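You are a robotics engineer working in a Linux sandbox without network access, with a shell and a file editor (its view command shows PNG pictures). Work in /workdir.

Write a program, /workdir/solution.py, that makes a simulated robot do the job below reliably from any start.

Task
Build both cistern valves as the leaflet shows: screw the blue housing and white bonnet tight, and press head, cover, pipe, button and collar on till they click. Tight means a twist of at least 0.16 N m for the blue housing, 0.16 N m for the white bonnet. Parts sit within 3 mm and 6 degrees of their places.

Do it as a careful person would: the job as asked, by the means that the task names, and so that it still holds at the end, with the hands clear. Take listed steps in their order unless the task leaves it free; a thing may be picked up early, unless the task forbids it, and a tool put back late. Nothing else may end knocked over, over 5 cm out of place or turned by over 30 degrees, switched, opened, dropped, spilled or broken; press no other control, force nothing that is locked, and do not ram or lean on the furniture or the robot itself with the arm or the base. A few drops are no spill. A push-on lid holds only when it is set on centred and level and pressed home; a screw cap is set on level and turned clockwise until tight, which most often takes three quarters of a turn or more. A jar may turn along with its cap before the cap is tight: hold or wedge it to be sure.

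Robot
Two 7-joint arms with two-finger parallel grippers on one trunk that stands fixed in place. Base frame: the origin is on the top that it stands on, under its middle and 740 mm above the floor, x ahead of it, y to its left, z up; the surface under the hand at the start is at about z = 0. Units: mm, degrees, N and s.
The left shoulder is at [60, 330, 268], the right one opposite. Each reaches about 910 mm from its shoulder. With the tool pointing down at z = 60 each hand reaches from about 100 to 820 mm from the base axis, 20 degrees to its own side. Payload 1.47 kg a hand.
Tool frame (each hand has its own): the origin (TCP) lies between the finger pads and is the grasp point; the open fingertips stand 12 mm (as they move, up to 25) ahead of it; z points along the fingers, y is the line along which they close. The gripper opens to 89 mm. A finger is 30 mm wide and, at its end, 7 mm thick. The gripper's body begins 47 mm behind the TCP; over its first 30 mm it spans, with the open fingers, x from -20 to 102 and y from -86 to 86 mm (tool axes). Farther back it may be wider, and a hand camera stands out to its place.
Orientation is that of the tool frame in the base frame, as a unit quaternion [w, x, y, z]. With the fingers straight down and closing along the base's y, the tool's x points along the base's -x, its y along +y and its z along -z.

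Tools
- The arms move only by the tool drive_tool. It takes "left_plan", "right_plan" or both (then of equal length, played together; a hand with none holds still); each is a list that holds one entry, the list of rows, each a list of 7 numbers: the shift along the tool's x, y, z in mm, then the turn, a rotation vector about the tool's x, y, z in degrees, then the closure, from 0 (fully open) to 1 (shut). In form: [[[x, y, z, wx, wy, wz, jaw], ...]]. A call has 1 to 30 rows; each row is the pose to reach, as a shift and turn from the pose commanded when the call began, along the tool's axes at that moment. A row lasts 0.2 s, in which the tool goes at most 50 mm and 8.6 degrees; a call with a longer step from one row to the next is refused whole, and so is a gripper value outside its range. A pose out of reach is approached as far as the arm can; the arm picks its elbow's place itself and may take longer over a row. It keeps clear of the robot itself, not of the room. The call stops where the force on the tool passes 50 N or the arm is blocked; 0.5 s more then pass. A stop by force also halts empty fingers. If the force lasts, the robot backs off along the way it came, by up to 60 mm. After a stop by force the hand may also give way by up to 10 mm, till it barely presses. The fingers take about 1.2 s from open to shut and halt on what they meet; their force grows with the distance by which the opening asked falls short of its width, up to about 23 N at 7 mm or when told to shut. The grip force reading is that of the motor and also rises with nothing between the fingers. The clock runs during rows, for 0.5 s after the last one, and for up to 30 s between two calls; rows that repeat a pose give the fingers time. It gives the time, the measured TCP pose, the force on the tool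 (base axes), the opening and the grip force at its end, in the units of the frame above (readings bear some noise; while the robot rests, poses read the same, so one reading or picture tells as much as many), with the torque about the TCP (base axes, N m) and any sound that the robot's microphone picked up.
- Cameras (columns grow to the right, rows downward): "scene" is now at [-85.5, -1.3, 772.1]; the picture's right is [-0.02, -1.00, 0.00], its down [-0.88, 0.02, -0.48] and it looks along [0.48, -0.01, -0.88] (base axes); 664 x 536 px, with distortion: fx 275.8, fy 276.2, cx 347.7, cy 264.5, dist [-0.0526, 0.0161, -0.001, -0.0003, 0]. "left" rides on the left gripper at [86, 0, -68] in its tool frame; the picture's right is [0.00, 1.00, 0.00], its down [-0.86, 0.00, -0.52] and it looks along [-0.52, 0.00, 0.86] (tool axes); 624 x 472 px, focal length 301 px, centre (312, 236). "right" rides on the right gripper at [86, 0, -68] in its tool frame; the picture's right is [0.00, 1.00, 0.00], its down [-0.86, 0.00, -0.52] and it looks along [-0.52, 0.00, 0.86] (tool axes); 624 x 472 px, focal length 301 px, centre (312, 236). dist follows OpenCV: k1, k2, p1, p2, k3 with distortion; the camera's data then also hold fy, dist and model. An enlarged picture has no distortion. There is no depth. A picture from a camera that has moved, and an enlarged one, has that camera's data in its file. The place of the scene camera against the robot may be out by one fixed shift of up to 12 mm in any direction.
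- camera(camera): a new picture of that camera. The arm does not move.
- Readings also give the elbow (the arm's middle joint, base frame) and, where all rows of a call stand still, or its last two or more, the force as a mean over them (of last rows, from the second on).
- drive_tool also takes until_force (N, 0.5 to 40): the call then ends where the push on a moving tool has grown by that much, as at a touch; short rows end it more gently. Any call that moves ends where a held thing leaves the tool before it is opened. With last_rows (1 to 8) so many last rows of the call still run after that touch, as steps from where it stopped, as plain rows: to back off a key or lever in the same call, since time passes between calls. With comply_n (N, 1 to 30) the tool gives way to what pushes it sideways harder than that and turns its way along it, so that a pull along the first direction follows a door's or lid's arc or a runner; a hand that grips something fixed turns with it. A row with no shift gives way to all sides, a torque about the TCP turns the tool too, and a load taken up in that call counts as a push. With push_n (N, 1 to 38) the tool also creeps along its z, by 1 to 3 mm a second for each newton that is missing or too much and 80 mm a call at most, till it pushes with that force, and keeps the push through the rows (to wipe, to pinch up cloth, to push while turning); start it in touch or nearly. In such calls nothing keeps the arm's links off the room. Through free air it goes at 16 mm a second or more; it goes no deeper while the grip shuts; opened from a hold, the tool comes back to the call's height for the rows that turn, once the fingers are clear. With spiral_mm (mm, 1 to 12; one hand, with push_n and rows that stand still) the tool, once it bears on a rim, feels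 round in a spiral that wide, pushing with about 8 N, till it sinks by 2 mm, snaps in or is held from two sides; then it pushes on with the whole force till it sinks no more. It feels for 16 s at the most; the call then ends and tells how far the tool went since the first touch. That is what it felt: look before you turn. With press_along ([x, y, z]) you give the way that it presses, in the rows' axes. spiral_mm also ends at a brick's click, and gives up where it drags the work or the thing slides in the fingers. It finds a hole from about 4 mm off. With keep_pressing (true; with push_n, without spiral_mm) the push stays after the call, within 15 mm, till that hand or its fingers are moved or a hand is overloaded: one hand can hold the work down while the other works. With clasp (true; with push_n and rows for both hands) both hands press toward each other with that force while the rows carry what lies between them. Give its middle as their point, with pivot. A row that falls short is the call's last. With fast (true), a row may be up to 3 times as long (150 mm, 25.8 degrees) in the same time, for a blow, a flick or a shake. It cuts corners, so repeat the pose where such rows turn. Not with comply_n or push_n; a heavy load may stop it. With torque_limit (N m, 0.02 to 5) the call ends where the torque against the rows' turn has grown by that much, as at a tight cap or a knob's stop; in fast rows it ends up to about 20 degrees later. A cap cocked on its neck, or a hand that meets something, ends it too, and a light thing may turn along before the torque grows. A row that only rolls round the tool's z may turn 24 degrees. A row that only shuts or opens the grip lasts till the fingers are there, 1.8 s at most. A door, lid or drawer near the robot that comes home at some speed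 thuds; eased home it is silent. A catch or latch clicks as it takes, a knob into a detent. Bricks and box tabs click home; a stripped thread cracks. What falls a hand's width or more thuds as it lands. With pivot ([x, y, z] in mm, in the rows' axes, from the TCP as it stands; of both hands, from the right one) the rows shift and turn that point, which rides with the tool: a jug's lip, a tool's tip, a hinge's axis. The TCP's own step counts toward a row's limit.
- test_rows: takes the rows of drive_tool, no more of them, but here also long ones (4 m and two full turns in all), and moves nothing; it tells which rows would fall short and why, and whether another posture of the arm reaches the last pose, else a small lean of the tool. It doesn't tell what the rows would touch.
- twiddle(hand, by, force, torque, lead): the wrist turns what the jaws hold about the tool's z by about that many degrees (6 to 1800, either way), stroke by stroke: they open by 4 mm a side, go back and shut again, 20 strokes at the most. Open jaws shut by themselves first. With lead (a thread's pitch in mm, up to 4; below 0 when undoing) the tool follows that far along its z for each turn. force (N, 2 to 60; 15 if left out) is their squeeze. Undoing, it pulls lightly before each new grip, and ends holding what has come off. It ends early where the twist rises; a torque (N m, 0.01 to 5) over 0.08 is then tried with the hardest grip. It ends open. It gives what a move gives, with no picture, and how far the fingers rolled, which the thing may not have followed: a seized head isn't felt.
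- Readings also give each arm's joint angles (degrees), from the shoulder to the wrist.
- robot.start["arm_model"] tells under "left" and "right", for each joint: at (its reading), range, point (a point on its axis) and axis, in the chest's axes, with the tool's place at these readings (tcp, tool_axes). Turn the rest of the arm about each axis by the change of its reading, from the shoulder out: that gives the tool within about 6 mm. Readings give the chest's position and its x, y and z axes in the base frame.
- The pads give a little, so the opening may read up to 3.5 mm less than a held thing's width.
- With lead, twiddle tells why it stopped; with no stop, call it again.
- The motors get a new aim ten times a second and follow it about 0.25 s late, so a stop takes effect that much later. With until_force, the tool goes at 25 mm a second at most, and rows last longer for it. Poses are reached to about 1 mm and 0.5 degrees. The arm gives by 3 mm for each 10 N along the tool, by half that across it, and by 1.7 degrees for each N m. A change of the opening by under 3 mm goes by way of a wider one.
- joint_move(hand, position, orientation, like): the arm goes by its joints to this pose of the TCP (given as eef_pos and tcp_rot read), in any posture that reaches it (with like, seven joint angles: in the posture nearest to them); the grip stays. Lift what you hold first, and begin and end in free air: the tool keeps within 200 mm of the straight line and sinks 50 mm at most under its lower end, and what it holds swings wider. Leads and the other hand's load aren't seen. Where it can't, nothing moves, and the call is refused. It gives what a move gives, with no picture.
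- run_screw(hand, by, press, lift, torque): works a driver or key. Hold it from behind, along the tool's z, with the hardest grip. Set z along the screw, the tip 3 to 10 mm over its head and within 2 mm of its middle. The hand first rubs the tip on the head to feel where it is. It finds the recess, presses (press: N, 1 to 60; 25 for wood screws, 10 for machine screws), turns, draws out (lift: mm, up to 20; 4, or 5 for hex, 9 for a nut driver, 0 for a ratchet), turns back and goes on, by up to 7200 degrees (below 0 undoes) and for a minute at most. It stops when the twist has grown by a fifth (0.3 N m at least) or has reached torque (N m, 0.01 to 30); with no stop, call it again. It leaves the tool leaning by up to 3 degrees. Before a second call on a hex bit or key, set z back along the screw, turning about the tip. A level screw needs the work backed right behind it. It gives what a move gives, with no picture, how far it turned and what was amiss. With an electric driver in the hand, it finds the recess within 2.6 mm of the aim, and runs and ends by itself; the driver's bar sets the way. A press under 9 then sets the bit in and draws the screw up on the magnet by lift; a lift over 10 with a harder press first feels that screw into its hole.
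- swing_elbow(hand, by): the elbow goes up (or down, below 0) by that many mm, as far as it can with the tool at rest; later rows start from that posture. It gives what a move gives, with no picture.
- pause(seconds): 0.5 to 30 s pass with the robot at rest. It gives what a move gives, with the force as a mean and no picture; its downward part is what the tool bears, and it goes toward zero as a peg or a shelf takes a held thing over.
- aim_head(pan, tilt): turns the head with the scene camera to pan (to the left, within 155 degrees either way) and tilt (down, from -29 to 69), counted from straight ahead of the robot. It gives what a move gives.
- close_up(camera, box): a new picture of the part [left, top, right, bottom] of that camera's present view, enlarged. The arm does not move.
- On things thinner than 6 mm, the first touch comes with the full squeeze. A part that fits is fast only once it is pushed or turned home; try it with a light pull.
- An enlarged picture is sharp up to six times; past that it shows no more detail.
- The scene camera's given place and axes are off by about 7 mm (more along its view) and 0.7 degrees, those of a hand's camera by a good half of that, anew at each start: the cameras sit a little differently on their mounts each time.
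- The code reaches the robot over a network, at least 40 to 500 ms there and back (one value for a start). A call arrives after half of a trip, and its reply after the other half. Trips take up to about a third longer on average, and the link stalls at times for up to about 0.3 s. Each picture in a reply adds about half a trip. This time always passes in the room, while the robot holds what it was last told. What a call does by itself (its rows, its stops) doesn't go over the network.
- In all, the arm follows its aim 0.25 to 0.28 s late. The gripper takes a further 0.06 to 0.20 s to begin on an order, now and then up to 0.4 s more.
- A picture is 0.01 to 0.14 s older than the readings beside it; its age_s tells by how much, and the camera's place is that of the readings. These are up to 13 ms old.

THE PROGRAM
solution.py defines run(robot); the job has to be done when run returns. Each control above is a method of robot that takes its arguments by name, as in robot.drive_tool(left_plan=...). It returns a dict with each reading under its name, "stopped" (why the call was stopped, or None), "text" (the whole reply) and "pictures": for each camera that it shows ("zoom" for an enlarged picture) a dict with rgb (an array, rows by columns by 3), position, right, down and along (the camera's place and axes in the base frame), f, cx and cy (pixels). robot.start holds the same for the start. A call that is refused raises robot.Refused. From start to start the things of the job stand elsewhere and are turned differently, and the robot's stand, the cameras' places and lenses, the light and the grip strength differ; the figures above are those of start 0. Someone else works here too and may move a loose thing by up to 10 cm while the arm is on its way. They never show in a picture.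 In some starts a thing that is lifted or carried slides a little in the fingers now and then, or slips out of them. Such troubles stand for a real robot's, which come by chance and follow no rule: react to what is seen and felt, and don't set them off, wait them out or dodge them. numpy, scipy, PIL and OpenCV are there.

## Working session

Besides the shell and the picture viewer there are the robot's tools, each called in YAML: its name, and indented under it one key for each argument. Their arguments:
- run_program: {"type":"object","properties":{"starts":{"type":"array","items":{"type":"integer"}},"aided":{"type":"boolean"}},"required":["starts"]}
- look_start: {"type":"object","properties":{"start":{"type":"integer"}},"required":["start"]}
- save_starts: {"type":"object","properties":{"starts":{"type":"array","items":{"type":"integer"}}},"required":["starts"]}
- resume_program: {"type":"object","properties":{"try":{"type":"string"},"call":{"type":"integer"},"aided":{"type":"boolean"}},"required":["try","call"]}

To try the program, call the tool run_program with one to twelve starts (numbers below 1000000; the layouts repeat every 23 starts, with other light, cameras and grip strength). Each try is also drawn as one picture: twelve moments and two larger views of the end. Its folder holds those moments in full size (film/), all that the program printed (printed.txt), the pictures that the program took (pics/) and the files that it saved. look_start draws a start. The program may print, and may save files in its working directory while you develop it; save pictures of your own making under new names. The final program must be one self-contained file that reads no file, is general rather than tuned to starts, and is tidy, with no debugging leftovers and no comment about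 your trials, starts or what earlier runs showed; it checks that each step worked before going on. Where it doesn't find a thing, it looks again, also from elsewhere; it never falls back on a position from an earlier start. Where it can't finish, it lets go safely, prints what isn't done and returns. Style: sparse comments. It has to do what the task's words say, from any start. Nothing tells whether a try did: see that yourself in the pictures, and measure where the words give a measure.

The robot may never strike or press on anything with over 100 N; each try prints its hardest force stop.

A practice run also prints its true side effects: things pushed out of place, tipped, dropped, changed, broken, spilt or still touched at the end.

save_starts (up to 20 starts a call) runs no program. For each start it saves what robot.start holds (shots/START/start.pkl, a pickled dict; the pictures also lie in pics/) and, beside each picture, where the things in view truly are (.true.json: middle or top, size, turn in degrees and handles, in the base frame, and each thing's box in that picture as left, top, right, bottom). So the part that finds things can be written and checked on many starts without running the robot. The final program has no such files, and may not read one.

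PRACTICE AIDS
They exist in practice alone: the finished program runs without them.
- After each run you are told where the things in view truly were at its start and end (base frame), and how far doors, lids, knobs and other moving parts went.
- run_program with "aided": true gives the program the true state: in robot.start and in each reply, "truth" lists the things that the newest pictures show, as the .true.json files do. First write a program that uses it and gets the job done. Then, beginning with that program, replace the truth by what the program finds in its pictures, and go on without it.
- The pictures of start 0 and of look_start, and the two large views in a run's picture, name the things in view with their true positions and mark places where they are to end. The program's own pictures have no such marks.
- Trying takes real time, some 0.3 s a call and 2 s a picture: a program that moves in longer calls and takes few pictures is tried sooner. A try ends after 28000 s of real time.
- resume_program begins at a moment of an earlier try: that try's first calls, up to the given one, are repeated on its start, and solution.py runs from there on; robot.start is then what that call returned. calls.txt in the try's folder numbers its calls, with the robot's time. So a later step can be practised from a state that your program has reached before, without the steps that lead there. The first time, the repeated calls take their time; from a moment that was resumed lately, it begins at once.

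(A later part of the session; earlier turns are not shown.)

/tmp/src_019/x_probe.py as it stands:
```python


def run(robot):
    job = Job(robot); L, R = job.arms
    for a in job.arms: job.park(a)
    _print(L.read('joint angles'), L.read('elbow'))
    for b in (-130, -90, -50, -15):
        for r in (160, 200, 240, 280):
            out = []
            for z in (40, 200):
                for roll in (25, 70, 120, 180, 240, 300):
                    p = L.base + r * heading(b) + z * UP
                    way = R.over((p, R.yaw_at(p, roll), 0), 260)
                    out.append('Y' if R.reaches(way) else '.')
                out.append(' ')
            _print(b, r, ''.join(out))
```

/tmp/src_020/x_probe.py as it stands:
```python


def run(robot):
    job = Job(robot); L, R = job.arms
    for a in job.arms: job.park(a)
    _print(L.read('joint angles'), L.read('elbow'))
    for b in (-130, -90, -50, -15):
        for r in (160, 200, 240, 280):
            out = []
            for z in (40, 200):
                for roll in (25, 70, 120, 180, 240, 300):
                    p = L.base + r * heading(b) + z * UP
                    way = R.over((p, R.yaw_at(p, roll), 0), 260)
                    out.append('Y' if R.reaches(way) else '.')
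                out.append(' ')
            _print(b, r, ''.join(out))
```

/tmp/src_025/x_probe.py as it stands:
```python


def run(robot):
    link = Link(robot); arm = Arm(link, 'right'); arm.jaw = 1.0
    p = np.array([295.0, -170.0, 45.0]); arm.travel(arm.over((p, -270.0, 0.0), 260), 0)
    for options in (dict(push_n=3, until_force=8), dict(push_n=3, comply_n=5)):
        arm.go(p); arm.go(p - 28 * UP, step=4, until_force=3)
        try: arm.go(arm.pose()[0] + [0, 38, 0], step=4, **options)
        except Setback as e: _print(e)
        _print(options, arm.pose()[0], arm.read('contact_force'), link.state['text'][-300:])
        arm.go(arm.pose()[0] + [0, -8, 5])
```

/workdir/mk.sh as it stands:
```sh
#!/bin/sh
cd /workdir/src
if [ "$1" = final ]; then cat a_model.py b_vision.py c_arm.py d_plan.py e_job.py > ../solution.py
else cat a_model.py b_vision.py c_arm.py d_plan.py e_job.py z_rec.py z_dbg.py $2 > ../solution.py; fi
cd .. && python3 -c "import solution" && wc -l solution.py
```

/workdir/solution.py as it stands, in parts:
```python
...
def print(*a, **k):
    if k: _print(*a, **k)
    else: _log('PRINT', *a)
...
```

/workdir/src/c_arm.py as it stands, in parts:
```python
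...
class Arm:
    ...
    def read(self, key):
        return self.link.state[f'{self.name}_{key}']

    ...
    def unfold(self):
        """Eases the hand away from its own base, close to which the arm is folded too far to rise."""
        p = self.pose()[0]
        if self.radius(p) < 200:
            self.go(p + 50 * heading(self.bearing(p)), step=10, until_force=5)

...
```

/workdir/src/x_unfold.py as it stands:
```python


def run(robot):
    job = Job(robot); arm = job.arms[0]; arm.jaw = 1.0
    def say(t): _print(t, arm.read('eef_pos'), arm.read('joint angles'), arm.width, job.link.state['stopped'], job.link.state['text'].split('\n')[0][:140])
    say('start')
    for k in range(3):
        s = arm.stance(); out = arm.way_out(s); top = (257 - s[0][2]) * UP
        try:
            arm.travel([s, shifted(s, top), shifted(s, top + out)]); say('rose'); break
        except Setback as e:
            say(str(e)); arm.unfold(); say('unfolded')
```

```bash
cd /workdir; sed -i 's/self.go(p + 50 \* heading(self.bearing(p)), step=10, until_force=5)/self.go(p + 35 * heading(self.bearing(p)), step=10, until_force=5)/' src/c_arm.py; ./mk.sh final; grep -n '#' solution.py; grep -n 'open(\|truth\|pickle\|print(' solution.py; ls; ls /tmp/*.png | head -40
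python3 - <<'EOF'
import ast,re
src=open('/workdir/solution.py').read(); t=ast.parse(src)
names=[n.name for n in ast.walk(t) if isinstance(n,(ast.FunctionDef,ast.ClassDef))]
for n in set(names):
    if len(re.findall(r'\b'+n+r'\b',src))<2: print('unused def',n)
for n in t.body:
    if isinstance(n,(ast.Import,ast.ImportFrom)):
        for a in n.names:
            nm=a.asname or a.name
            if len(re.findall(r'\b'+nm+r'\b',src))<2: print('unused import',nm)
    if isinstance(n,ast.Assign):
        for x in ast.walk(n.targets[0]):
            if isinstance(x,ast.Name) and len(re.findall(r'\b'+x.id+r'\b',src))<2: print('unused const',x.id)
for f in ast.walk(t):
    if isinstance(f,ast.FunctionDef):
        st={x.id for x in ast.walk(f) if isinstance(x,ast.Name) and isinstance(x.ctx,ast.Store)}|{a.arg for a in f.args.args}
        ld={x.id for x in ast.walk(f) if isinstance(x,ast.Name) and isinstance(x.ctx,ast.Load)}
        u=st-ld-{'_','self'}
        if u: print(f.name,u)
EOF
```

```text
1989 solution.py
150:# Each post with its offset along the plate.
307:# Colours as log(red/green), log(blue/green) and log brightness over the table's: middle, spread.
1487:                # A part that rolls goes half as far as the fingers.
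1511:# Stances as (bearing, radius, height, roll, tilt).
1517:# Rolls for each of three sides, close by and from afar.
1533:    # Looking
1655:    # Moving
1709:    # Picking and placing
1742:            # The plate's edge overhangs.
1782:            # Lying down, a plain cylinder looks much the same from either end.
1832:            # It went tight short of its seat, so its thread has to be started anew.
1863:    # The job
1938:                print(setback)
1964:            print(f'Setback: {setback}')
1985:        print('Not done: ' + ', '.join(left) if left else 'Both valves are built.')
dev
mk.sh
pics
runs
shots
solution.py
src
start0
/tmp/a.png
/tmp/m.png
/tmp/m1.png
/tmp/m2.png
/tmp/m3.png
/tmp/n.png
outline {'eye'}
```

```bash
cd /workdir; ls pics | head -20; ls runs | head -12; ls runs/001*/pics runs/002*/pics 2>/dev/null | head -50; cat src/x_probe.py
```

```text
leaflet.png
002_start0
003_start0
004_start0
005_start0
006_start0
007_start0
008_start0
009_start0
010_start0
011_start0
012_start0
013_start0
runs/002_start0/pics:
000_left.json
000_left.png
000_right.json
000_right.png
000_scene.json
000_scene.png
002_right.json
002_right.png
003_zoom.json
003_zoom.png


def run(robot):
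    link = Link(robot); arm = Arm(link, 'right')
    p, yaw, tilt = arm.stance()
    goal = (np.array([p[0], p[1], 33.9]), yaw, tilt)
    _print(arm.read('joint angles'), arm.can_sink(goal), arm.read('joint angles'), arm.read('elbow'), arm.read('eef_pos'))
    arm.go(goal[0] + 25 * UP, step=10); _print(arm.read('eef_pos'), arm.read('joint angles'))
```

View /workdir/pics/leaflet.png

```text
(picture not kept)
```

```bash
cd /workdir; mkdir -p /tmp/off; mv src/x_unfold.py /tmp/off/; ./mk.sh dev; df -h /workdir | tail -1
```

```text
2079 solution.py
/dev/vda        252G   11G   71G  13% /
```

run_program:
  starts: [100,101,102,103,104,105,106,107,108,109,110,111]

```text
start 100: the program ran to its end; ended at 835 s after 506 calls; force stops 0; side effects: none; picture: runs/034_start100/film.png
truly, at the start (base frame, mm): black flush seal middle [217.0, 135.0, 5.0], turned -8.0 degrees; white piston middle [436.0, 135.0, 44.0], turned 45.0 degrees; yellow float middle [166.0, -64.0, 15.0], turned -95.0 degrees; orange push rod middle [370.0, -222.0, 59.0], turned -90.0 degrees; button spring middle [341.0, -359.0, 11.0], turned -140.0 degrees; teal float middle [91.0, -200.0, 23.0], turned 151.0 degrees; brass strainer middle [361.0, -62.0, 17.0], turned 156.0 degrees; red diaphragm middle [315.0, -418.0, 5.0], turned -167.0 degrees; blue housing middle [187.0, 270.0, 59.0], turned -99.0 degrees; grey valve head middle [396.0, 278.0, 15.0], turned 27.0 degrees; chrome push button middle [112.0, 161.0, 9.0], turned -41.0 degrees; button collar middle [207.0, 38.0, 21.0], turned 144.0 degrees; white bonnet middle [450.0, -137.0, 23.0], turned 179.0 degrees; green cover middle [378.0, -497.0, 9.0], turned 135.0 degrees; purple refill pipe middle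 [459.0, -218.0, 30.0], turned -28.0 degrees; leaflet middle [629.0, -98.0, 133.0], turned -92.0 degrees
truly, at the end (base frame, mm): teal float middle [246.0, -195.0, 83.0], turned 179.0 degrees; blue housing middle [245.0, -90.0, 89.0], turned 88.0 degrees; grey valve head middle [245.0, -90.0, 155.0], turned -34.0 degrees; chrome push button middle [244.0, -90.0, 202.0], turned 22.0 degrees; button collar middle [245.0, -90.0, 181.0], turned 124.0 degrees; white bonnet middle [245.0, -195.0, 156.0], turned -169.0 degrees; green cover middle [245.0, -195.0, 178.0], turned -154.0 degrees; purple refill pipe middle [245.0, -250.0, 60.0], turned -158.0 degrees
0 undone

start 101: the program ran to its end; ended at 686 s after 438 calls; force stops 0; side effects: none; picture: runs/034_start101/film.png
truly, at the start (base frame, mm): black flush seal middle [353.0, 339.0, 5.0], turned -67.0 degrees; white piston middle [213.0, 371.0, 44.0], turned 42.0 degrees; yellow float middle [366.0, 532.0, 15.0], turned -155.0 degrees; orange push rod middle [370.0, 78.0, 59.0], turned -90.0 degrees; button spring middle [183.0, 289.0, 11.0], turned -22.0 degrees; teal float middle [374.0, -107.0, 23.0], turned -21.0 degrees; brass strainer middle [269.0, 19.0, 17.0], turned 70.0 degrees; red diaphragm middle [165.0, 245.0, 5.0], turned 151.0 degrees; blue housing middle [390.0, 234.0, 59.0], turned -53.0 degrees; grey valve head middle [453.0, 17.0, 15.0], turned 125.0 degrees; chrome push button middle [263.0, 602.0, 9.0], turned 11.0 degrees; button collar middle [271.0, 472.0, 21.0], turned -38.0 degrees; white bonnet middle [175.0, -174.0, 23.0], turned 4.0 degrees; green cover middle [337.0, -237.0, 9.0], turned 92.0 degrees; purple refill pipe middle [174.0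, 55.0, 30.0], turned -46.0 degrees; leaflet middle [629.0, 123.0, 133.0], turned -89.0 degrees
truly, at the end (base frame, mm): teal float middle [244.0, 105.0, 83.0], turned -21.0 degrees; blue housing middle [245.0, 210.0, 89.0], turned -53.0 degrees; grey valve head middle [245.0, 210.0, 155.0], turned 135.0 degrees; chrome push button middle [245.0, 210.0, 202.0], turned -60.0 degrees; button collar middle [245.0, 210.0, 181.0], turned -98.0 degrees; white bonnet middle [245.0, 105.0, 156.0], turned 31.0 degrees; green cover middle [245.0, 105.0, 178.0], turned 142.0 degrees; purple refill pipe middle [245.0, 50.0, 60.0], turned -6.0 degrees
0 undone

start 102: the program ran to its end; ended at 814 s after 425 calls; force stops 0; side effects: none; picture: runs/034_start102/film.png
truly, at the start (base frame, mm): black flush seal middle [323.0, 309.0, 5.0], turned 92.0 degrees; white piston middle [508.0, 108.0, 44.0], turned -60.0 degrees; yellow float middle [137.0, 140.0, 15.0], turned -105.0 degrees; orange push rod middle [420.0, -172.0, 59.0], turned -90.0 degrees; button spring middle [265.0, 221.0, 11.0], turned -135.0 degrees; teal float middle [204.0, -94.0, 23.0], turned -70.0 degrees; brass strainer middle [411.0, 36.0, 17.0], turned 171.0 degrees; red diaphragm middle [126.0, -165.0, 5.0], turned 136.0 degrees; blue housing middle [108.0, -62.0, 59.0], turned 87.0 degrees; grey valve head middle [416.0, 237.0, 15.0], turned -79.0 degrees; chrome push button middle [304.0, 43.0, 9.0], turned -122.0 degrees; button collar middle [201.0, 22.0, 21.0], turned 122.0 degrees; white bonnet middle [297.0, -379.0, 23.0], turned 87.0 degrees; green cover middle [441.0, -299.0, 9.0], turned 69.0 degrees; purple refill pipe middle [411.0, -70.0, 30.0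], turned -99.0 degrees; leaflet middle [671.0, -207.0, 133.0], turned -86.0 degrees
truly, at the end (base frame, mm): button spring middle [296.0, -39.0, 181.0], turned -165.0 degrees; teal float middle [296.0, -145.0, 83.0], turned -160.0 degrees; blue housing middle [295.0, -40.0, 89.0], turned 96.0 degrees; grey valve head middle [295.0, -40.0, 155.0], turned -129.0 degrees; chrome push button middle [295.0, -40.0, 202.0], turned -92.0 degrees; button collar middle [295.0, -40.0, 181.0], turned 103.0 degrees; white bonnet middle [295.0, -145.0, 156.0], turned -129.0 degrees; green cover middle [295.0, -145.0, 178.0], turned 109.0 degrees; purple refill pipe middle [295.0, -200.0, 60.0], turned 101.0 degrees
0 undone

start 103: the program ran to its end; ended at 913 s after 481 calls; force stops 0; side effects: none; picture: runs/034_start103/film.png
truly, at the start (base frame, mm): black flush seal middle [482.0, 235.0, 5.0], turned -114.0 degrees; white piston middle [246.0, 96.0, 44.0], turned -164.0 degrees; yellow float middle [306.0, 307.0, 15.0], turned -18.0 degrees; orange push rod middle [420.0, -122.0, 59.0], turned -90.0 degrees; button spring middle [402.0, 70.0, 11.0], turned 148.0 degrees; teal float middle [172.0, -387.0, 23.0], turned 125.0 degrees; brass strainer middle [456.0, -276.0, 17.0], turned -124.0 degrees; red diaphragm middle [280.0, -214.0, 5.0], turned 149.0 degrees; blue housing middle [404.0, -5.0, 59.0], turned 160.0 degrees; grey valve head middle [332.0, 139.0, 15.0], turned 28.0 degrees; chrome push button middle [189.0, 262.0, 9.0], turned 179.0 degrees; button collar middle [166.0, 86.0, 21.0], turned 17.0 degrees; white bonnet middle [196.0, -221.0, 23.0], turned -95.0 degrees; green cover middle [338.0, -274.0, 9.0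], turned -10.0 degrees; purple refill pipe middle [383.0, -84.0, 30.0], turned -56.0 degrees; leaflet middle [647.0, -81.0, 133.0], turned -79.0 degrees
truly, at the end (base frame, mm): teal float middle [295.0, -95.0, 83.0], turned -73.0 degrees; blue housing middle [295.0, 10.0, 89.0], turned 160.0 degrees; grey valve head middle [295.0, 10.0, 155.0], turned 28.0 degrees; chrome push button middle [295.0, 10.0, 202.0], turned 90.0 degrees; button collar middle [295.0, 10.0, 181.0], turned 37.0 degrees; white bonnet middle [295.0, -95.0, 156.0], turned -86.0 degrees; green cover middle [295.0, -95.0, 178.0], turned 30.0 degrees; purple refill pipe middle [295.0, -150.0, 60.0], turned -177.0 degrees
0 undone

start 104: the program ran to its end; ended at 865 s after 437 calls; force stops 0; side effects: none; picture: runs/034_start104/film.png
truly, at the start (base frame, mm): black flush seal middle [204.0, 330.0, 5.0], turned 105.0 degrees; white piston middle [382.0, 50.0, 44.0], turned 169.0 degrees; yellow float middle [76.0, 195.0, 15.0], turned -49.0 degrees; orange push rod middle [420.0, -22.0, 59.0], turned -90.0 degrees; button spring middle [291.0, 212.0, 11.0], turned -43.0 degrees; teal float middle [191.0, -297.0, 23.0], turned 79.0 degrees; brass strainer middle [272.0, -100.0, 17.0], turned -96.0 degrees; red diaphragm middle [440.0, 49.0, 5.0], turned -178.0 degrees; blue housing middle [403.0, 193.0, 59.0], turned -60.0 degrees; grey valve head middle [335.0, 327.0, 15.0], turned 74.0 degrees; chrome push button middle [416.0, 323.0, 9.0], turned 151.0 degrees; button collar middle [239.0, 478.0, 21.0], turned 52.0 degrees; white bonnet middle [410.0, -205.0, 23.0], turned 83.0 degrees; green cover middle [321.0, -129.0, 9.0], turned -122.0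 degrees; purple refill pipe middle [160.0, -36.0, 30.0], turned -16.0 degrees; leaflet middle [682.0, 59.0, 133.0], turned -81.0 degrees
truly, at the end (base frame, mm): teal float middle [294.0, 4.0, 83.0], turned -171.0 degrees; blue housing middle [295.0, 110.0, 89.0], turned -70.0 degrees; grey valve head middle [295.0, 110.0, 155.0], turned 34.0 degrees; chrome push button middle [296.0, 110.0, 202.0], turned 112.0 degrees; button collar middle [295.0, 110.0, 181.0], turned -29.0 degrees; white bonnet middle [295.0, 5.0, 156.0], turned 112.0 degrees; green cover middle [295.0, 5.0, 178.0], turned -112.0 degrees; purple refill pipe middle [295.0, -50.0, 60.0], turned -26.0 degrees
0 undone

start 105: the program ran to its end; ended at 796 s after 531 calls; force stops 0; side effects: none; picture: runs/034_start105/film.png
truly, at the start (base frame, mm): black flush seal middle [481.0, 261.0, 5.0], turned 163.0 degrees; white piston middle [405.0, 284.0, 44.0], turned 150.0 degrees; orange push rod middle [420.0, 128.0, 59.0], turned -90.0 degrees; button spring middle [173.0, 281.0, 11.0], turned 84.0 degrees; teal float middle [473.0, 127.0, 23.0], turned 79.0 degrees; brass strainer middle [306.0, -26.0, 17.0], turned -141.0 degrees; red diaphragm middle [264.0, -36.0, 5.0], turned -167.0 degrees; blue housing middle [531.0, 549.0, 59.0], turned 69.0 degrees; grey valve head middle [338.0, 425.0, 15.0], turned -19.0 degrees; chrome push button middle [295.0, 520.0, 9.0], turned 178.0 degrees; button collar middle [427.0, 443.0, 21.0], turned -62.0 degrees; white bonnet middle [90.0, -145.0, 23.0], turned 41.0 degrees; green cover middle [376.0, 201.0, 9.0], turned -49.0 degrees; purple refill pipe middle [163.0, 36.0, 30.0], turned 37.0 degrees; leaflet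 middle [651.0, 126.0, 133.0], turned -82.0 degrees
truly, at the end (base frame, mm): teal float middle [296.0, 155.0, 83.0], turned 138.0 degrees; blue housing middle [295.0, 260.0, 89.0], turned 26.0 degrees; grey valve head middle [295.0, 260.0, 155.0], turned -58.0 degrees; chrome push button middle [296.0, 260.0, 202.0], turned 117.0 degrees; button collar middle [295.0, 260.0, 181.0], turned -103.0 degrees; white bonnet middle [295.0, 155.0, 156.0], turned -73.0 degrees; green cover middle [295.0, 155.0, 178.0], turned -158.0 degrees; purple refill pipe middle [295.0, 100.0, 60.0], turned -133.0 degrees
0 undone

start 106: the program ran to its end; ended at 922 s after 527 calls; force stops 0; side effects: none; picture: runs/034_start106/film.png
truly, at the start (base frame, mm): black flush seal middle [368.0, 127.0, 5.0], turned -169.0 degrees; white piston middle [218.0, 175.0, 44.0], turned 11.0 degrees; yellow float middle [296.0, 206.0, 15.0], turned -57.0 degrees; orange push rod middle [370.0, -122.0, 59.0], turned -90.0 degrees; button spring middle [256.0, -260.0, 11.0], turned -11.0 degrees; teal float middle [137.0, -137.0, 23.0], turned -134.0 degrees; brass strainer middle [205.0, -201.0, 17.0], turned -59.0 degrees; red diaphragm middle [427.0, -42.0, 5.0], turned -147.0 degrees; blue housing middle [328.0, 3.0, 59.0], turned -7.0 degrees; grey valve head middle [206.0, 318.0, 15.0], turned -125.0 degrees; chrome push button middle [289.0, 326.0, 9.0], turned 103.0 degrees; button collar middle [-5.0, 103.0, 21.0], turned 45.0 degrees; white bonnet middle [104.0, -230.0, 23.0], turned -108.0 degrees; green cover middle [388.0, -302.0, 9.0], turned -159.0 degrees; purple refill pipe middle [313.0, -78.0, 30.0], turned -16.0 degrees; leaflet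 middle [612.0, 62.0, 133.0], turned -106.0 degrees
truly, at the end (base frame, mm): teal float middle [244.0, -95.0, 83.0], turned -123.0 degrees; blue housing middle [245.0, 10.0, 89.0], turned 12.0 degrees; grey valve head middle [245.0, 10.0, 155.0], turned 135.0 degrees; chrome push button middle [246.0, 10.0, 202.0], turned 42.0 degrees; button collar middle [245.0, 10.0, 181.0], turned 155.0 degrees; white bonnet middle [245.0, -95.0, 156.0], turned -49.0 degrees; green cover middle [245.0, -95.0, 178.0], turned -119.0 degrees; purple refill pipe middle [245.0, -150.0, 60.0], turned -46.0 degrees
0 undone

start 107: the program ran to its end; ended at 674 s after 438 calls; force stops 0; side effects: none; picture: runs/034_start107/film.png
truly, at the start (base frame, mm): black flush seal middle [88.0, 201.0, 5.0], turned -121.0 degrees; white piston middle [203.0, 376.0, 44.0], turned 138.0 degrees; orange push rod middle [370.0, 78.0, 59.0], turned -90.0 degrees; button spring middle [453.0, 496.0, 11.0], turned -175.0 degrees; teal float middle [279.0, -91.0, 23.0], turned -84.0 degrees; brass strainer middle [129.0, -41.0, 17.0], turned 124.0 degrees; red diaphragm middle [349.0, 169.0, 5.0], turned -143.0 degrees; blue housing middle [248.0, 467.0, 59.0], turned 155.0 degrees; grey valve head middle [321.0, 285.0, 15.0], turned 13.0 degrees; chrome push button middle [339.0, 436.0, 9.0], turned -46.0 degrees; button collar middle [470.0, 380.0, 21.0], turned 42.0 degrees; white bonnet middle [88.0, -118.0, 23.0], turned 162.0 degrees; green cover middle [101.0, 120.0, 9.0], turned -66.0 degrees; purple refill pipe middle [406.0, -189.0, 30.0], turned -44.0 degrees; leaflet middle [605.0, 71.0, 133.0], turned -108.0 degrees
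truly, at the end (base frame, mm): teal float middle [245.0, 105.0, 83.0], turned -74.0 degrees; blue housing middle [245.0, 210.0, 89.0], turned 93.0 degrees; grey valve head middle [245.0, 210.0, 155.0], turned -97.0 degrees; chrome push button middle [245.0, 209.0, 202.0], turned -86.0 degrees; button collar middle [245.0, 210.0, 181.0], turned 2.0 degrees; white bonnet middle [245.0, 105.0, 156.0], turned 160.0 degrees; green cover middle [245.0, 105.0, 178.0], turned -96.0 degrees; purple refill pipe middle [245.0, 50.0, 60.0], turned -84.0 degrees
0 undone

start 108: the program ran to its end; ended at 1049 s after 590 calls; force stops 0; side effects: none; picture: runs/034_start108/film.png
truly, at the start (base frame, mm): black flush seal middle [403.0, 110.0, 5.0], turned 148.0 degrees; white piston middle [204.0, -67.0, 44.0], turned -145.0 degrees; yellow float middle [322.0, 211.0, 15.0], turned 125.0 degrees; orange push rod middle [420.0, -172.0, 59.0], turned -90.0 degrees; button spring middle [519.0, -86.0, 11.0], turned 173.0 degrees; teal float middle [357.0, -504.0, 23.0], turned -130.0 degrees; brass strainer middle [365.0, 25.0, 17.0], turned -98.0 degrees; red diaphragm middle [517.0, -37.0, 5.0], turned 26.0 degrees; blue housing middle [487.0, 169.0, 59.0], turned 12.0 degrees; grey valve head middle [191.0, 77.0, 15.0], turned 88.0 degrees; chrome push button middle [200.0, 1.0, 9.0], turned -126.0 degrees; button collar middle [207.0, 203.0, 21.0], turned 46.0 degrees; white bonnet middle [222.0, -204.0, 23.0], turned 18.0 degrees; green cover middle [219.0, -297.0, 9.0], turned -135.0 degrees; purple refill pipe middle [303.0, -276.0, 30.0], turned -3.0 degrees; leaflet middle [668.0, 23.0, 133.0], turned -92.0 degrees
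truly, at the end (base frame, mm): teal float middle [296.0, -146.0, 83.0], turned -60.0 degrees; blue housing middle [295.0, -40.0, 89.0], turned 44.0 degrees; grey valve head middle [295.0, -40.0, 155.0], turned 91.0 degrees; chrome push button middle [295.0, -40.0, 202.0], turned -146.0 degrees; button collar middle [295.0, -40.0, 181.0], turned -33.0 degrees; white bonnet middle [295.0, -145.0, 156.0], turned 138.0 degrees; green cover middle [295.0, -145.0, 178.0], turned -55.0 degrees; purple refill pipe middle [295.0, -200.0, 60.0], turned 27.0 degrees
0 undone

start 109: the program ran to its end; ended at 746 s after 418 calls; force stops 0; side effects: none; picture: runs/034_start109/film.png
truly, at the start (base frame, mm): black flush seal middle [345.0, 481.0, 5.0], turned -126.0 degrees; white piston middle [318.0, 342.0, 44.0], turned -145.0 degrees; yellow float middle [180.0, 357.0, 15.0], turned -80.0 degrees; orange push rod middle [420.0, -72.0, 59.0], turned -90.0 degrees; button spring middle [536.0, 197.0, 11.0], turned -95.0 degrees; teal float middle [393.0, 20.0, 23.0], turned -179.0 degrees; brass strainer middle [506.0, 104.0, 17.0], turned -2.0 degrees; red diaphragm middle [239.0, -325.0, 5.0], turned -136.0 degrees; blue housing middle [322.0, 176.0, 59.0], turned 158.0 degrees; grey valve head middle [105.0, 111.0, 15.0], turned -5.0 degrees; chrome push button middle [431.0, 182.0, 9.0], turned 7.0 degrees; button collar middle [468.0, 272.0, 21.0], turned -138.0 degrees; white bonnet middle [430.0, -268.0, 23.0], turned 16.0 degrees; green cover middle [139.0, -185.0, 9.0], turned 33.0 degrees; purple refill pipe middle [231.0, -145.0, 30.0], turned -132.0 degrees; leaflet middle [682.0, -80.0, 133.0], turned -77.0 degrees
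truly, at the end (base frame, mm): teal float middle [294.0, -45.0, 83.0], turned 150.0 degrees; blue housing middle [295.0, 60.0, 89.0], turned 147.0 degrees; grey valve head middle [295.0, 60.0, 155.0], turned 35.0 degrees; chrome push button middle [295.0, 60.0, 202.0], turned -23.0 degrees; button collar middle [295.0, 60.0, 181.0], turned -179.0 degrees; white bonnet middle [295.0, -45.0, 156.0], turned 65.0 degrees; green cover middle [295.0, -45.0, 178.0], turned 53.0 degrees; purple refill pipe middle [295.0, -100.0, 60.0], turned -132.0 degrees
0 undone

start 110: the program ran to its end; ended at 746 s after 427 calls; force stops 0; side effects: none; picture: runs/034_start110/film.png
truly, at the start (base frame, mm): black flush seal middle [203.0, 199.0, 5.0], turned -46.0 degrees; white piston middle [281.0, 411.0, 44.0], turned 22.0 degrees; yellow float middle [382.0, 67.0, 15.0], turned -155.0 degrees; orange push rod middle [420.0, -72.0, 59.0], turned -90.0 degrees; button spring middle [317.0, 273.0, 11.0], turned -133.0 degrees; teal float middle [211.0, -216.0, 23.0], turned 102.0 degrees; brass strainer middle [462.0, 42.0, 17.0], turned 14.0 degrees; red diaphragm middle [303.0, -233.0, 5.0], turned 25.0 degrees; blue housing middle [368.0, 178.0, 59.0], turned 59.0 degrees; grey valve head middle [132.0, 65.0, 15.0], turned 167.0 degrees; chrome push button middle [531.0, 1.0, 9.0], turned -162.0 degrees; button collar middle [460.0, 276.0, 21.0], turned 57.0 degrees; white bonnet middle [469.0, -235.0, 23.0], turned -179.0 degrees; green cover middle [177.0, -45.0, 9.0], turned -26.0 degrees; purple refill pipe middle [334.0, -174.0, 30.0], turned -48.0 degrees; leaflet middle [683.0, 48.0, 133.0], turned -87.0 degrees
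truly, at the end (base frame, mm): teal float middle [296.0, -46.0, 83.0], turned 171.0 degrees; blue housing middle [295.0, 60.0, 89.0], turned 48.0 degrees; grey valve head middle [295.0, 60.0, 155.0], turned 177.0 degrees; chrome push button middle [296.0, 60.0, 202.0], turned 179.0 degrees; button collar middle [295.0, 60.0, 181.0], turned 17.0 degrees; white bonnet middle [295.0, -45.0, 156.0], turned -173.0 degrees; green cover middle [295.0, -45.0, 178.0], turned -45.0 degrees; purple refill pipe middle [295.0, -100.0, 60.0], turned -148.0 degrees
0 undone

start 111: the program ran to its end; ended at 708 s after 435 calls; force stops 0; side effects: none; picture: runs/034_start111/film.png
truly, at the start (base frame, mm): black flush seal middle [138.0, 0.0, 5.0], turned -8.0 degrees; white piston middle [390.0, -37.0, 44.0], turned 155.0 degrees; yellow float middle [206.0, 198.0, 15.0], turned -22.0 degrees; orange push rod middle [420.0, -172.0, 59.0], turned -90.0 degrees; button spring middle [260.0, -267.0, 11.0], turned 121.0 degrees; teal float middle [399.0, -338.0, 23.0], turned 6.0 degrees; brass strainer middle [165.0, -167.0, 17.0], turned -103.0 degrees; red diaphragm middle [357.0, -458.0, 5.0], turned 3.0 degrees; blue housing middle [379.0, 122.0, 59.0], turned -101.0 degrees; grey valve head middle [235.0, 79.0, 15.0], turned 12.0 degrees; chrome push button middle [486.0, 10.0, 9.0], turned 27.0 degrees; button collar middle [272.0, 285.0, 21.0], turned 82.0 degrees; white bonnet middle [121.0, -226.0, 23.0], turned 137.0 degrees; green cover middle [223.0, -101.0, 9.0], turned 178.0 degrees; leaflet middle [664.0, -120.0, 133.0], turned -84.0 degrees
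truly, at the end (base frame, mm): teal float middle [296.0, -146.0, 83.0], turned 46.0 degrees; blue housing middle [295.0, -40.0, 89.0], turned -120.0 degrees; grey valve head middle [295.0, -40.0, 155.0], turned -8.0 degrees; chrome push button middle [295.0, -40.0, 202.0], turned 37.0 degrees; button collar middle [295.0, -40.0, 181.0], turned 34.0 degrees; white bonnet middle [295.0, -145.0, 156.0], turned 161.0 degrees; green cover middle [295.0, -145.0, 178.0], turned 108.0 degrees; purple refill pipe middle [295.0, -200.0, 60.0], turned -5.0 degrees
0 undone
```

```bash
cd /workdir; for r in runs/034_*; do echo "== $r"; grep -h "PRINT\|BUG\|Error" $r/log.txt | cut -c1-150; grep -c "torque asked" $r/log.txt; grep -o "heard: .*" $r/log.txt | cut -c1-40 | sort | uniq -c | tr '\n' ';'; echo; done
```

```text
== runs/034_start100
  71  130.8 PRINT Setback: the seal is not where it was
 506  835.2 PRINT Both valves are built.
2
      3 heard: snap;      1 heard: snap | stopped in row 4 (left han;      1 heard: snap | stopped in row 5 (right ha;
== runs/034_start101
 438  686.3 PRINT Both valves are built.
2
      5 heard: snap;
== runs/034_start102
 425  814.2 PRINT Both valves are built.
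2
      3 heard: snap;      2 heard: snap | stopped in row 1 (right ha;
== runs/034_start103
 100  187.3 PRINT Setback: the teal float is not where it was
 481  913.2 PRINT Both valves are built.
2
      4 heard: snap;      1 heard: snap | stopped in row 2 (right ha;
== runs/034_start104
 437  864.3 PRINT Both valves are built.
2
      2 heard: snap;      2 heard: snap | stopped in row 1 (left han;      1 heard: snap | stopped in row 5 (right ha;
== runs/034_start105
 295  526.7 PRINT Setback: the head is not where it was
 531  796.1 PRINT Both valves are built.
2
      1 heard: pop;      2 heard: snap;      2 heard: snap | stopped in row 4 (left han;      1 heard: snap, snap;
== runs/034_start106
  75  139.1 PRINT Setback: the seal is not where it was
 376  713.4 PRINT Setback: the hand did not reach the head
 527  921.7 PRINT Both valves are built.
2
      3 heard: snap;      1 heard: snap | stopped in row 3 (left han;      1 heard: snap | stopped in row 4 (right ha;
== runs/034_start107
 355  593.0 PRINT Setback: the spring has shifted
 362  598.0 PRINT Setback: the spring has shifted
 438  673.9 PRINT Both valves are built.
2
      2 heard: snap;      1 heard: snap | stopped in row 12 (left ha;      1 heard: snap | stopped in row 3 (left han;      1 heard: snap | stopped in row 5 (right ha;
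== runs/034_start108
 251  469.1 PRINT Setback: stopped in row 8 (left hand): the held thing left the tool; the commanded pose is now the measured one
 393  778.7 PRINT Setback: stopped in row 8 (left hand): the held thing left the tool; the commanded pose is now the measured one
 590 1049.1 PRINT Both valves are built.
2
      4 heard: snap;      1 heard: snap | stopped in row 2 (right ha;
== runs/034_start109
 418  746.0 PRINT Both valves are built.
2
      4 heard: snap;      1 heard: snap | stopped in row 3 (left han;
== runs/034_start110
 427  746.1 PRINT Both valves are built.
2
      4 heard: snap;      1 heard: snap | stopped in row 3 (left han;
== runs/034_start111
 435  708.2 PRINT Both valves are built.
2
      4 heard: snap;      1 heard: snap | stopped in row 2 (right ha;
```

View /workdir/runs/034_start108/film.png

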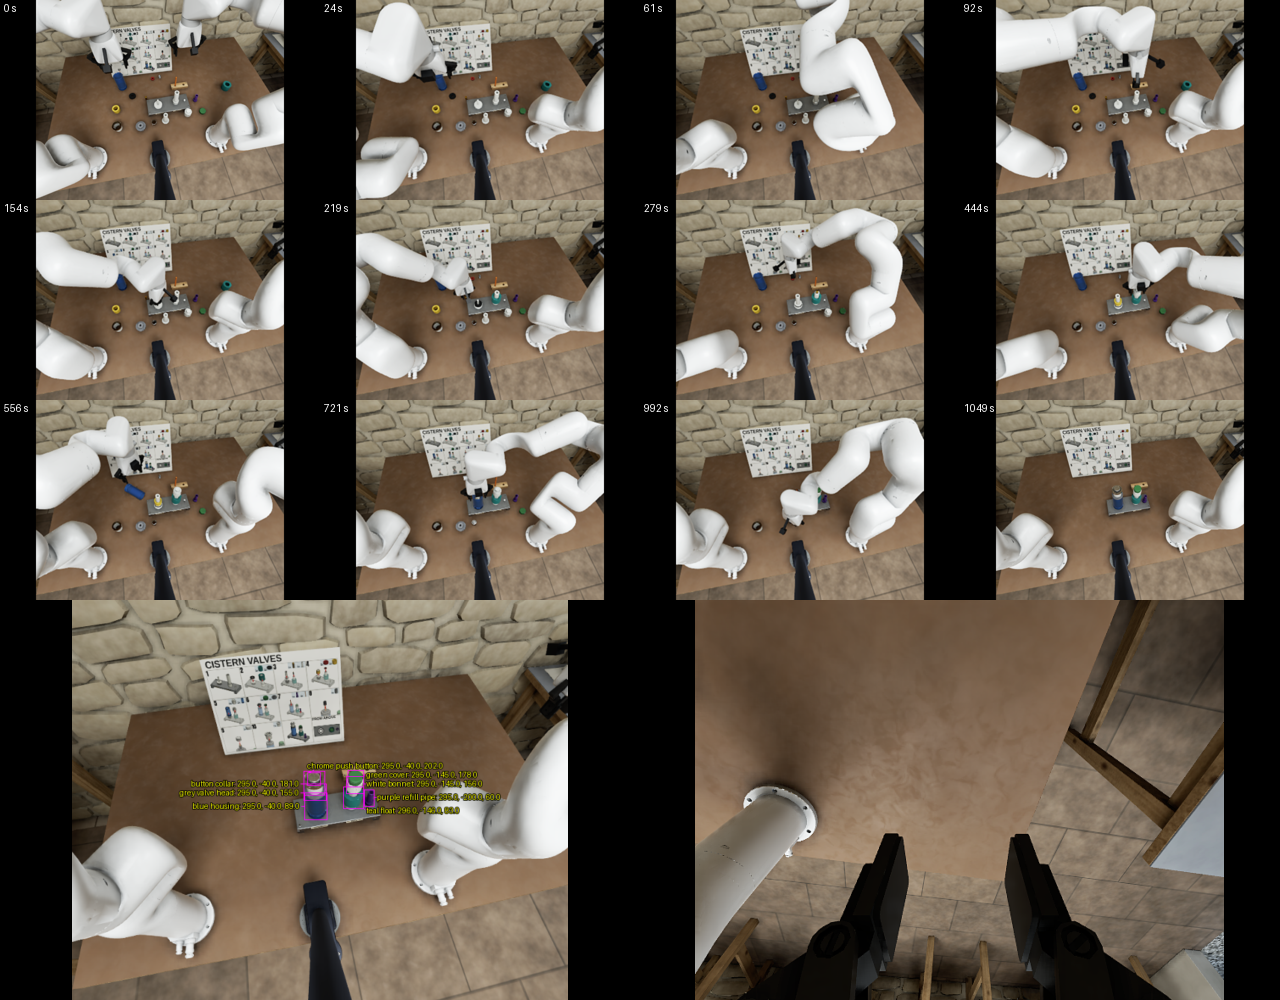

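```bash
cd /workdir; grep -v "test_rows\|lowered\|can_sink" runs/034_start105/log.txt | grep -n -B14 -A32 "heard: pop" | cut -c1-210
```

```text
235- 441  696.4   = lower 170.00 -> None <spring [297.0, 263.4, 169.7] lean 2.2> F[-0.7, -0.3, 0.5] w16.2 g27.8 (18s)
236- 447  701.2   = find_on_post spring (.) -> True <spring [294.5, 261.1, 169.5] lean 0.0> ag(0.81 0.78 0.93) 
237- 447  701.2 > step button
238- 449  701.2   = placing <hold left [0.0, 0.0, 27.4] 0.0> post -> <move <hold left [0.0, 0.0, 27.4] 0.0> ([295.0, 260.6, 220.4] 89.89 0.00) open 46 c2> refusals 0 
239- 449  701.2  = picking <button [294.8, 520.8, 0.0] lean 0.0> post -> <move <hold left [0.0, 0.0, 27.4] 0.0> ([294.8, 520.8, 27.4] 149.89 0.00) open 46 c2> refusals 0 
240- 449  701.2  > pick <move <hold left [0.0, 0.0, 27.4] 0.0> ([294.8, 520.8, 27.4] 149.89 0.00) open 46 c2> .
241- 453  705.6   = confirm <button [294.8, 520.8, 0.0] lean 0.0> -> <button [294.3, 519.7, 0.0] lean 0.0>  ag(0.81 0.13 1.00) 
242- 457  709.9  < pick -> None <button [294.2, 519.7, -0.0] lean 0.1> F[0.3, -0.1, -0.2] w29.8 g27.8 (7s)
243- 457  709.9  > fit (([294.8, 520.8, 62.4] 149.89 0.00) ([294.8, 520.8, 252.4] 149.89 0.00))
244- 458  709.9   = placing <hold left [-0.3, 0.0, 27.8] 0.1> post -> <move <hold left [-0.3, 0.0, 27.8] 0.1> ([295.0, 260.4, 220.8] 89.89 0.08) open 46 c2> refusals 0 
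245- 462  714.2   = track <button [296.4, 259.1, 222.6] lean 0.1> -> None  ag(0.63 0.16 1.00) 
246- 465  717.5    # drive_tool stopped in row 4 (left hand): the force on the tool changed by as much as was asked; the commanded pose now lies on the row's line, as far along as the tool got
247- 466  718.9    = press 5 -> None <button [294.8, 261.1, 199.6] lean 0.4> F[0.2, -0.9, 2.6] w29.8 g27.8 (4s)
248- 467  718.9    = track <button [294.8, 261.1, 199.6] lean 0.4> -> None  ag(0.79 0.11 1.00) 
249: 468  736.8     # drive_tool the left tool went since the first touch: [-2.3, -1.2, 0.0] | heard: pop
250- 468  736.8    = press 7 {'rows': 1, 'spiral_mm': 3} -> None <button [293.3, 259.9, 193.7] lean 0.5> F[0.5, -0.6, 5.4] w29.8 g27.9 (31s)
251- 468  736.8   = lower 193.00 -> None <button [293.3, 259.9, 193.7] lean 0.5> F[0.5, -0.6, 5.4] w29.8 g27.9 (38s)
252- 469  738.1    = press 9 -> None <button [293.8, 260.0, 193.5] lean 0.4> F[-0.5, 0.0, 9.2] w29.8 g27.7 
253- 470  739.5     # drive_tool heard: snap, snap
254- 470  739.5    = press 13 -> None <button [294.5, 259.8, 192.2] lean 0.5> F[0.8, 0.7, 11.4] w29.8 g27.8 
255- 470  739.5   = click -> None <button [294.5, 259.8, 192.2] lean 0.5> F[0.8, 0.7, 11.4] w29.8 g27.8 (4s)
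256- 473  742.2   = find_on_post button (.) -> True <button [294.5, 260.1, 192.5] lean 0.0> ag(0.88 0.20 1.00) 
257- 473  742.2 > step head
258- 476  744.3   = placing <hold left [2.7, 0.0, 34.5] -12.0> post -> <move <hold left [2.7, 0.0, 34.5] -12.0> ([295.0, 256.1, 174.3] 89.89 -12.00) open 73 c2> refusals 0 
259- 476  744.3  = picking <head [294.5, 259.6, 140.5] lean 0.0> post -> <move <hold left [2.7, 0.0, 34.5] -12.0> ([294.5, 255.1, 174.8] 89.89 -12.00) open 73 c2> refusals 0 
260- 476  744.3  > pick <move <hold left [2.7, 0.0, 34.5] -12.0> ([294.5, 255.1, 174.8] 89.89 -12.00) open 73 c2> .
261- 480  745.8   = confirm <head [294.5, 259.6, 140.5] lean 0.0> -> <head [294.2, 260.1, 140.5] lean 0.0>  ag(0.81 0.73 0.73) 
262- 484  750.6  < pick -> None <head [295.0, 260.1, 140.5] lean 0.3> F[0.0, 0.6, -0.4] w57.0 g27.7 (6s)
263- 484  750.6  > fit
264- 485  752.0    = press 9 -> None <head [295.1, 260.0, 140.5] lean 0.3> F[-5.0, 2.9, 9.9] w57.0 g26.8 
265- 486  753.3    = press 13 -> None <head [295.1, 260.1, 140.4] lean 0.3> F[-5.4, 3.3, 12.5] w57.0 g27.1 
266- 487  754.7    = press 17 -> None <head [295.1, 260.0, 140.4] lean 0.2> F[-8.8, 4.4, 17.2] w57.0 g26.8 
267- 488  755.4    = press 2.50 [0.0, 0.0, 1.0] {'rows': 1} -> None <head [295.0, 260.1, 140.4] lean 0.2> F[-1.6, 1.0, 3.8] w57.0 g27.2 
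268- 488  755.4   = click -> None <head [295.0, 260.1, 140.4] lean 0.2> F[-1.6, 1.0, 3.8] w57.0 g27.2 (8s)
269- 491  757.7   = find_on_post head (.) -> True <head [295.0, 260.6, 140.5] lean 0.0> ag(0.81 0.78 0.69) 
270- 491  757.7 > step button
271- 493  757.7   = placing <hold left [0.0, 0.0, 27.4] 0.0> post -> <move <hold left [0.0, 0.0, 27.4] 0.0> ([295.0, 260.6, 220.4] 89.89 0.00) open 46 c2> refusals 0 
272- 493  757.7  = picking <button [294.5, 260.1, 192.5] lean 0.0> post -> <move <hold left [0.0, 0.0, 27.4] 0.0> ([294.5, 260.1, 219.9] 89.89 0.00) open 46 c2> refusals 0 
273- 493  757.7  > pick <move <hold left [0.0, 0.0, 27.4] 0.0> ([294.5, 260.1, 219.9] 89.89 0.00) open 46 c2> .
274- 497  760.1   = confirm <button [294.5, 260.1, 192.5] lean 0.0> -> <button [294.7, 259.7, 192.5] lean 0.0>  ag(0.87 0.20 1.00) 
275- 501  764.5  < pick -> None <button [294.6, 259.7, 192.5] lean 0.2> F[0.0, -0.3, -0.6] w29.3 g27.7 (5s)
276- 501  764.5  > fit
277- 502  765.8    = press 9 -> None <button [296.0, 259.3, 191.9] lean 0.3> F[-1.0, -0.2, 8.8] w29.3 g27.5 
278- 503  767.2    = press 13 -> None <button [296.1, 259.3, 191.9] lean 0.3> F[-3.3, 0.2, 13.2] w29.3 g27.8 
279- 504  768.5    = press 17 -> None <button [296.3, 259.3, 191.7] lean 0.3> F[-5.2, 0.9, 16.4] w29.3 g27.2 
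280- 505  769.3    = press 2.50 [0.0, 0.0, 1.0] {'rows': 1} -> None <button [296.0, 259.6, 192.0] lean 0.4> F[-1.6, -0.9, 5.3] w29.3 g27.7 
281- 505  769.3   = click -> None <button [296.0, 259.6, 192.0] lean 0.4> F[-1.6, -0.9, 5.3] w29.3 g27.7 (7s)
```

```bash
cd /workdir; grep -v "test_rows\|lowered" runs/034_start106/log.txt | grep -B8 -A6 "! pick the hand did not" | cut -c1-230; echo; grep -v "test_rows\|lowered" runs/034_start107/log.txt | grep "confirm <spring" | cut -c1-200
```

```text
 366  698.8 > step head
 369  704.2   = placing <hold left [2.7, 0.0, 34.5] -12.0> post -> <move <hold left [2.7, 0.0, 34.5] -12.0> ([241.4, 7.2, 174.3] 49.92 -12.00) open 73 c2> refusals 0 
 369  704.2  = picking <head [204.7, 319.5, 0.0] lean 0.0> post -> <move <hold left [2.7, 0.0, 34.5] -12.0> ([209.2, 318.7, 34.3] 169.92 -12.00) open 73 c4> refusals 0 (6s)
 369  704.2  > pick <move <hold left [2.7, 0.0, 34.5] -12.0> ([209.2, 318.7, 34.3] 169.92 -12.00) open 73 c4> .
 371  709.4   = can_sink ([209.2, 318.7, 34.3] 169.92 -12.00) -> True  
 373  709.4   = confirm <head [204.7, 319.5, 0.0] lean 0.0> -> <head [205.0, 318.8, 0.0] lean 0.0>  ag(0.80 0.56 1.00) 
 375  712.5   # drive_tool left hand out of reach, approached as far as the arm can: row 1 (row 1: the arm would meet the robot's body; short by 8.0 mm and 0.0 degrees)
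 376  713.4   # drive_tool left hand out of reach, approached as far as the arm can: row 1 (row 1: the arm would meet the robot's body; short by 10.0 mm and 0.0 degrees)
 376  713.4  ! pick the hand did not reach the head
 376  713.4 ! step the hand did not reach the head
 376  713.4 PRINT Setback: the hand did not reach the head
 376  713.4 > recover
 378  715.8 > step head
 380  715.8   = placing <hold left [2.7, 0.0, 34.5] -12.0> post -> <move <hold left [2.7, 0.0, 34.5] -12.0> ([241.4, 7.2, 174.3] 49.92 -12.00) open 73 c2> refusals 1 
 380  715.8  = picking <head [205.0, 318.8, 0.0] lean 0.0> post -> <move <hold left [2.7, 0.0, 34.5] -12.0> ([208.9, 316.6, 34.3] 149.92 -12.00) open 73 c4> refusals 1 

 355  593.0   = confirm <spring [453.8, 498.4, 0.0] lean 0.0> -> <spring [454.8, 494.2, 0.0] lean 0.0>  ag(0.76 0.34 1.00) 
 362  598.0   = confirm <spring [454.8, 494.2, 0.0] lean 0.0> -> <spring [452.7, 497.1, 0.0] lean 0.0>  ag(0.86 0.49 1.00) 
 369  603.1   = confirm <spring [452.7, 497.1, 0.0] lean 0.0> -> <spring [453.0, 496.9, 0.0] lean 0.0>  ag(0.88 0.49 1.00) 
```

```bash
cd /workdir; ls runs | wc -l; grep -l "pop" runs/0[1-3]*/log.txt 2>/dev/null; for f in $(grep -l "pop" runs/0[2-3]*/log.txt); do echo $f; grep -v test_rows $f | grep -A2 "pop" | cut -c1-170; done 2>/dev/null | head -40; echo; grep -h "spiral_mm" runs/02[6-9]*/log.txt runs/03*/log.txt | grep -o "<[a-z]* " | sort | uniq -c;  ls runs/02[6-9]*/log.txt runs/03*/log.txt | wc -l
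```

```text
107
runs/018_start0/log.txt
runs/018_start12/log.txt
runs/028_start78/log.txt
runs/034_start105/log.txt
runs/028_start78/log.txt
 483  808.0     # drive_tool the left tool went since the first touch: [0.2, 0.6, -0.9] | heard: pop
 483  808.0    = press 7 {'rows': 1, 'spiral_mm': 3} -> None <rod [244.0, 209.1, 95.1] lean 0.4> F[1.0, -0.9, 6.2] w8.0 g27.8 (36s)
 483  808.0   = lower 96.00 -> None <rod [244.0, 209.1, 95.1] lean 0.4> F[1.0, -0.9, 6.2] w8.0 g27.8 (41s)
runs/034_start105/log.txt
 468  736.8     # drive_tool the left tool went since the first touch: [-2.3, -1.2, 0.0] | heard: pop
 468  736.8    = press 7 {'rows': 1, 'spiral_mm': 3} -> None <button [293.3, 259.9, 193.7] lean 0.5> F[0.5, -0.6, 5.4] w29.8 g27.9 (31s)
 468  736.8   = lower 193.00 -> None <button [293.3, 259.9, 193.7] lean 0.5> F[0.5, -0.6, 5.4] w29.8 g27.9 (38s)

      5 <bonnet 
      2 <button 
      4 <collar 
      7 <cover 
     14 <diaphragm 
     11 <head 
      7 <pipe 
      1 <piston 
      2 <rod 
     19 <seal 
      5 <spring 
      5 <strainer 
      1 <teal 
      1 <yellow 
48
```

```bash
cd /workdir; ./mk.sh final; md5sum solution.py; tail -8 solution.py
```

```text
1989 solution.py
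0df0934ead42c4fa865d7270d98c8e92  solution.py
        for arm in self.arms:
            self.attempt(self.park, arm)
        left = [part.name for part in self.undone()]
        print('Not done: ' + ', '.join(left) if left else 'Both valves are built.')


def run(robot):
    Job(robot).run()
```

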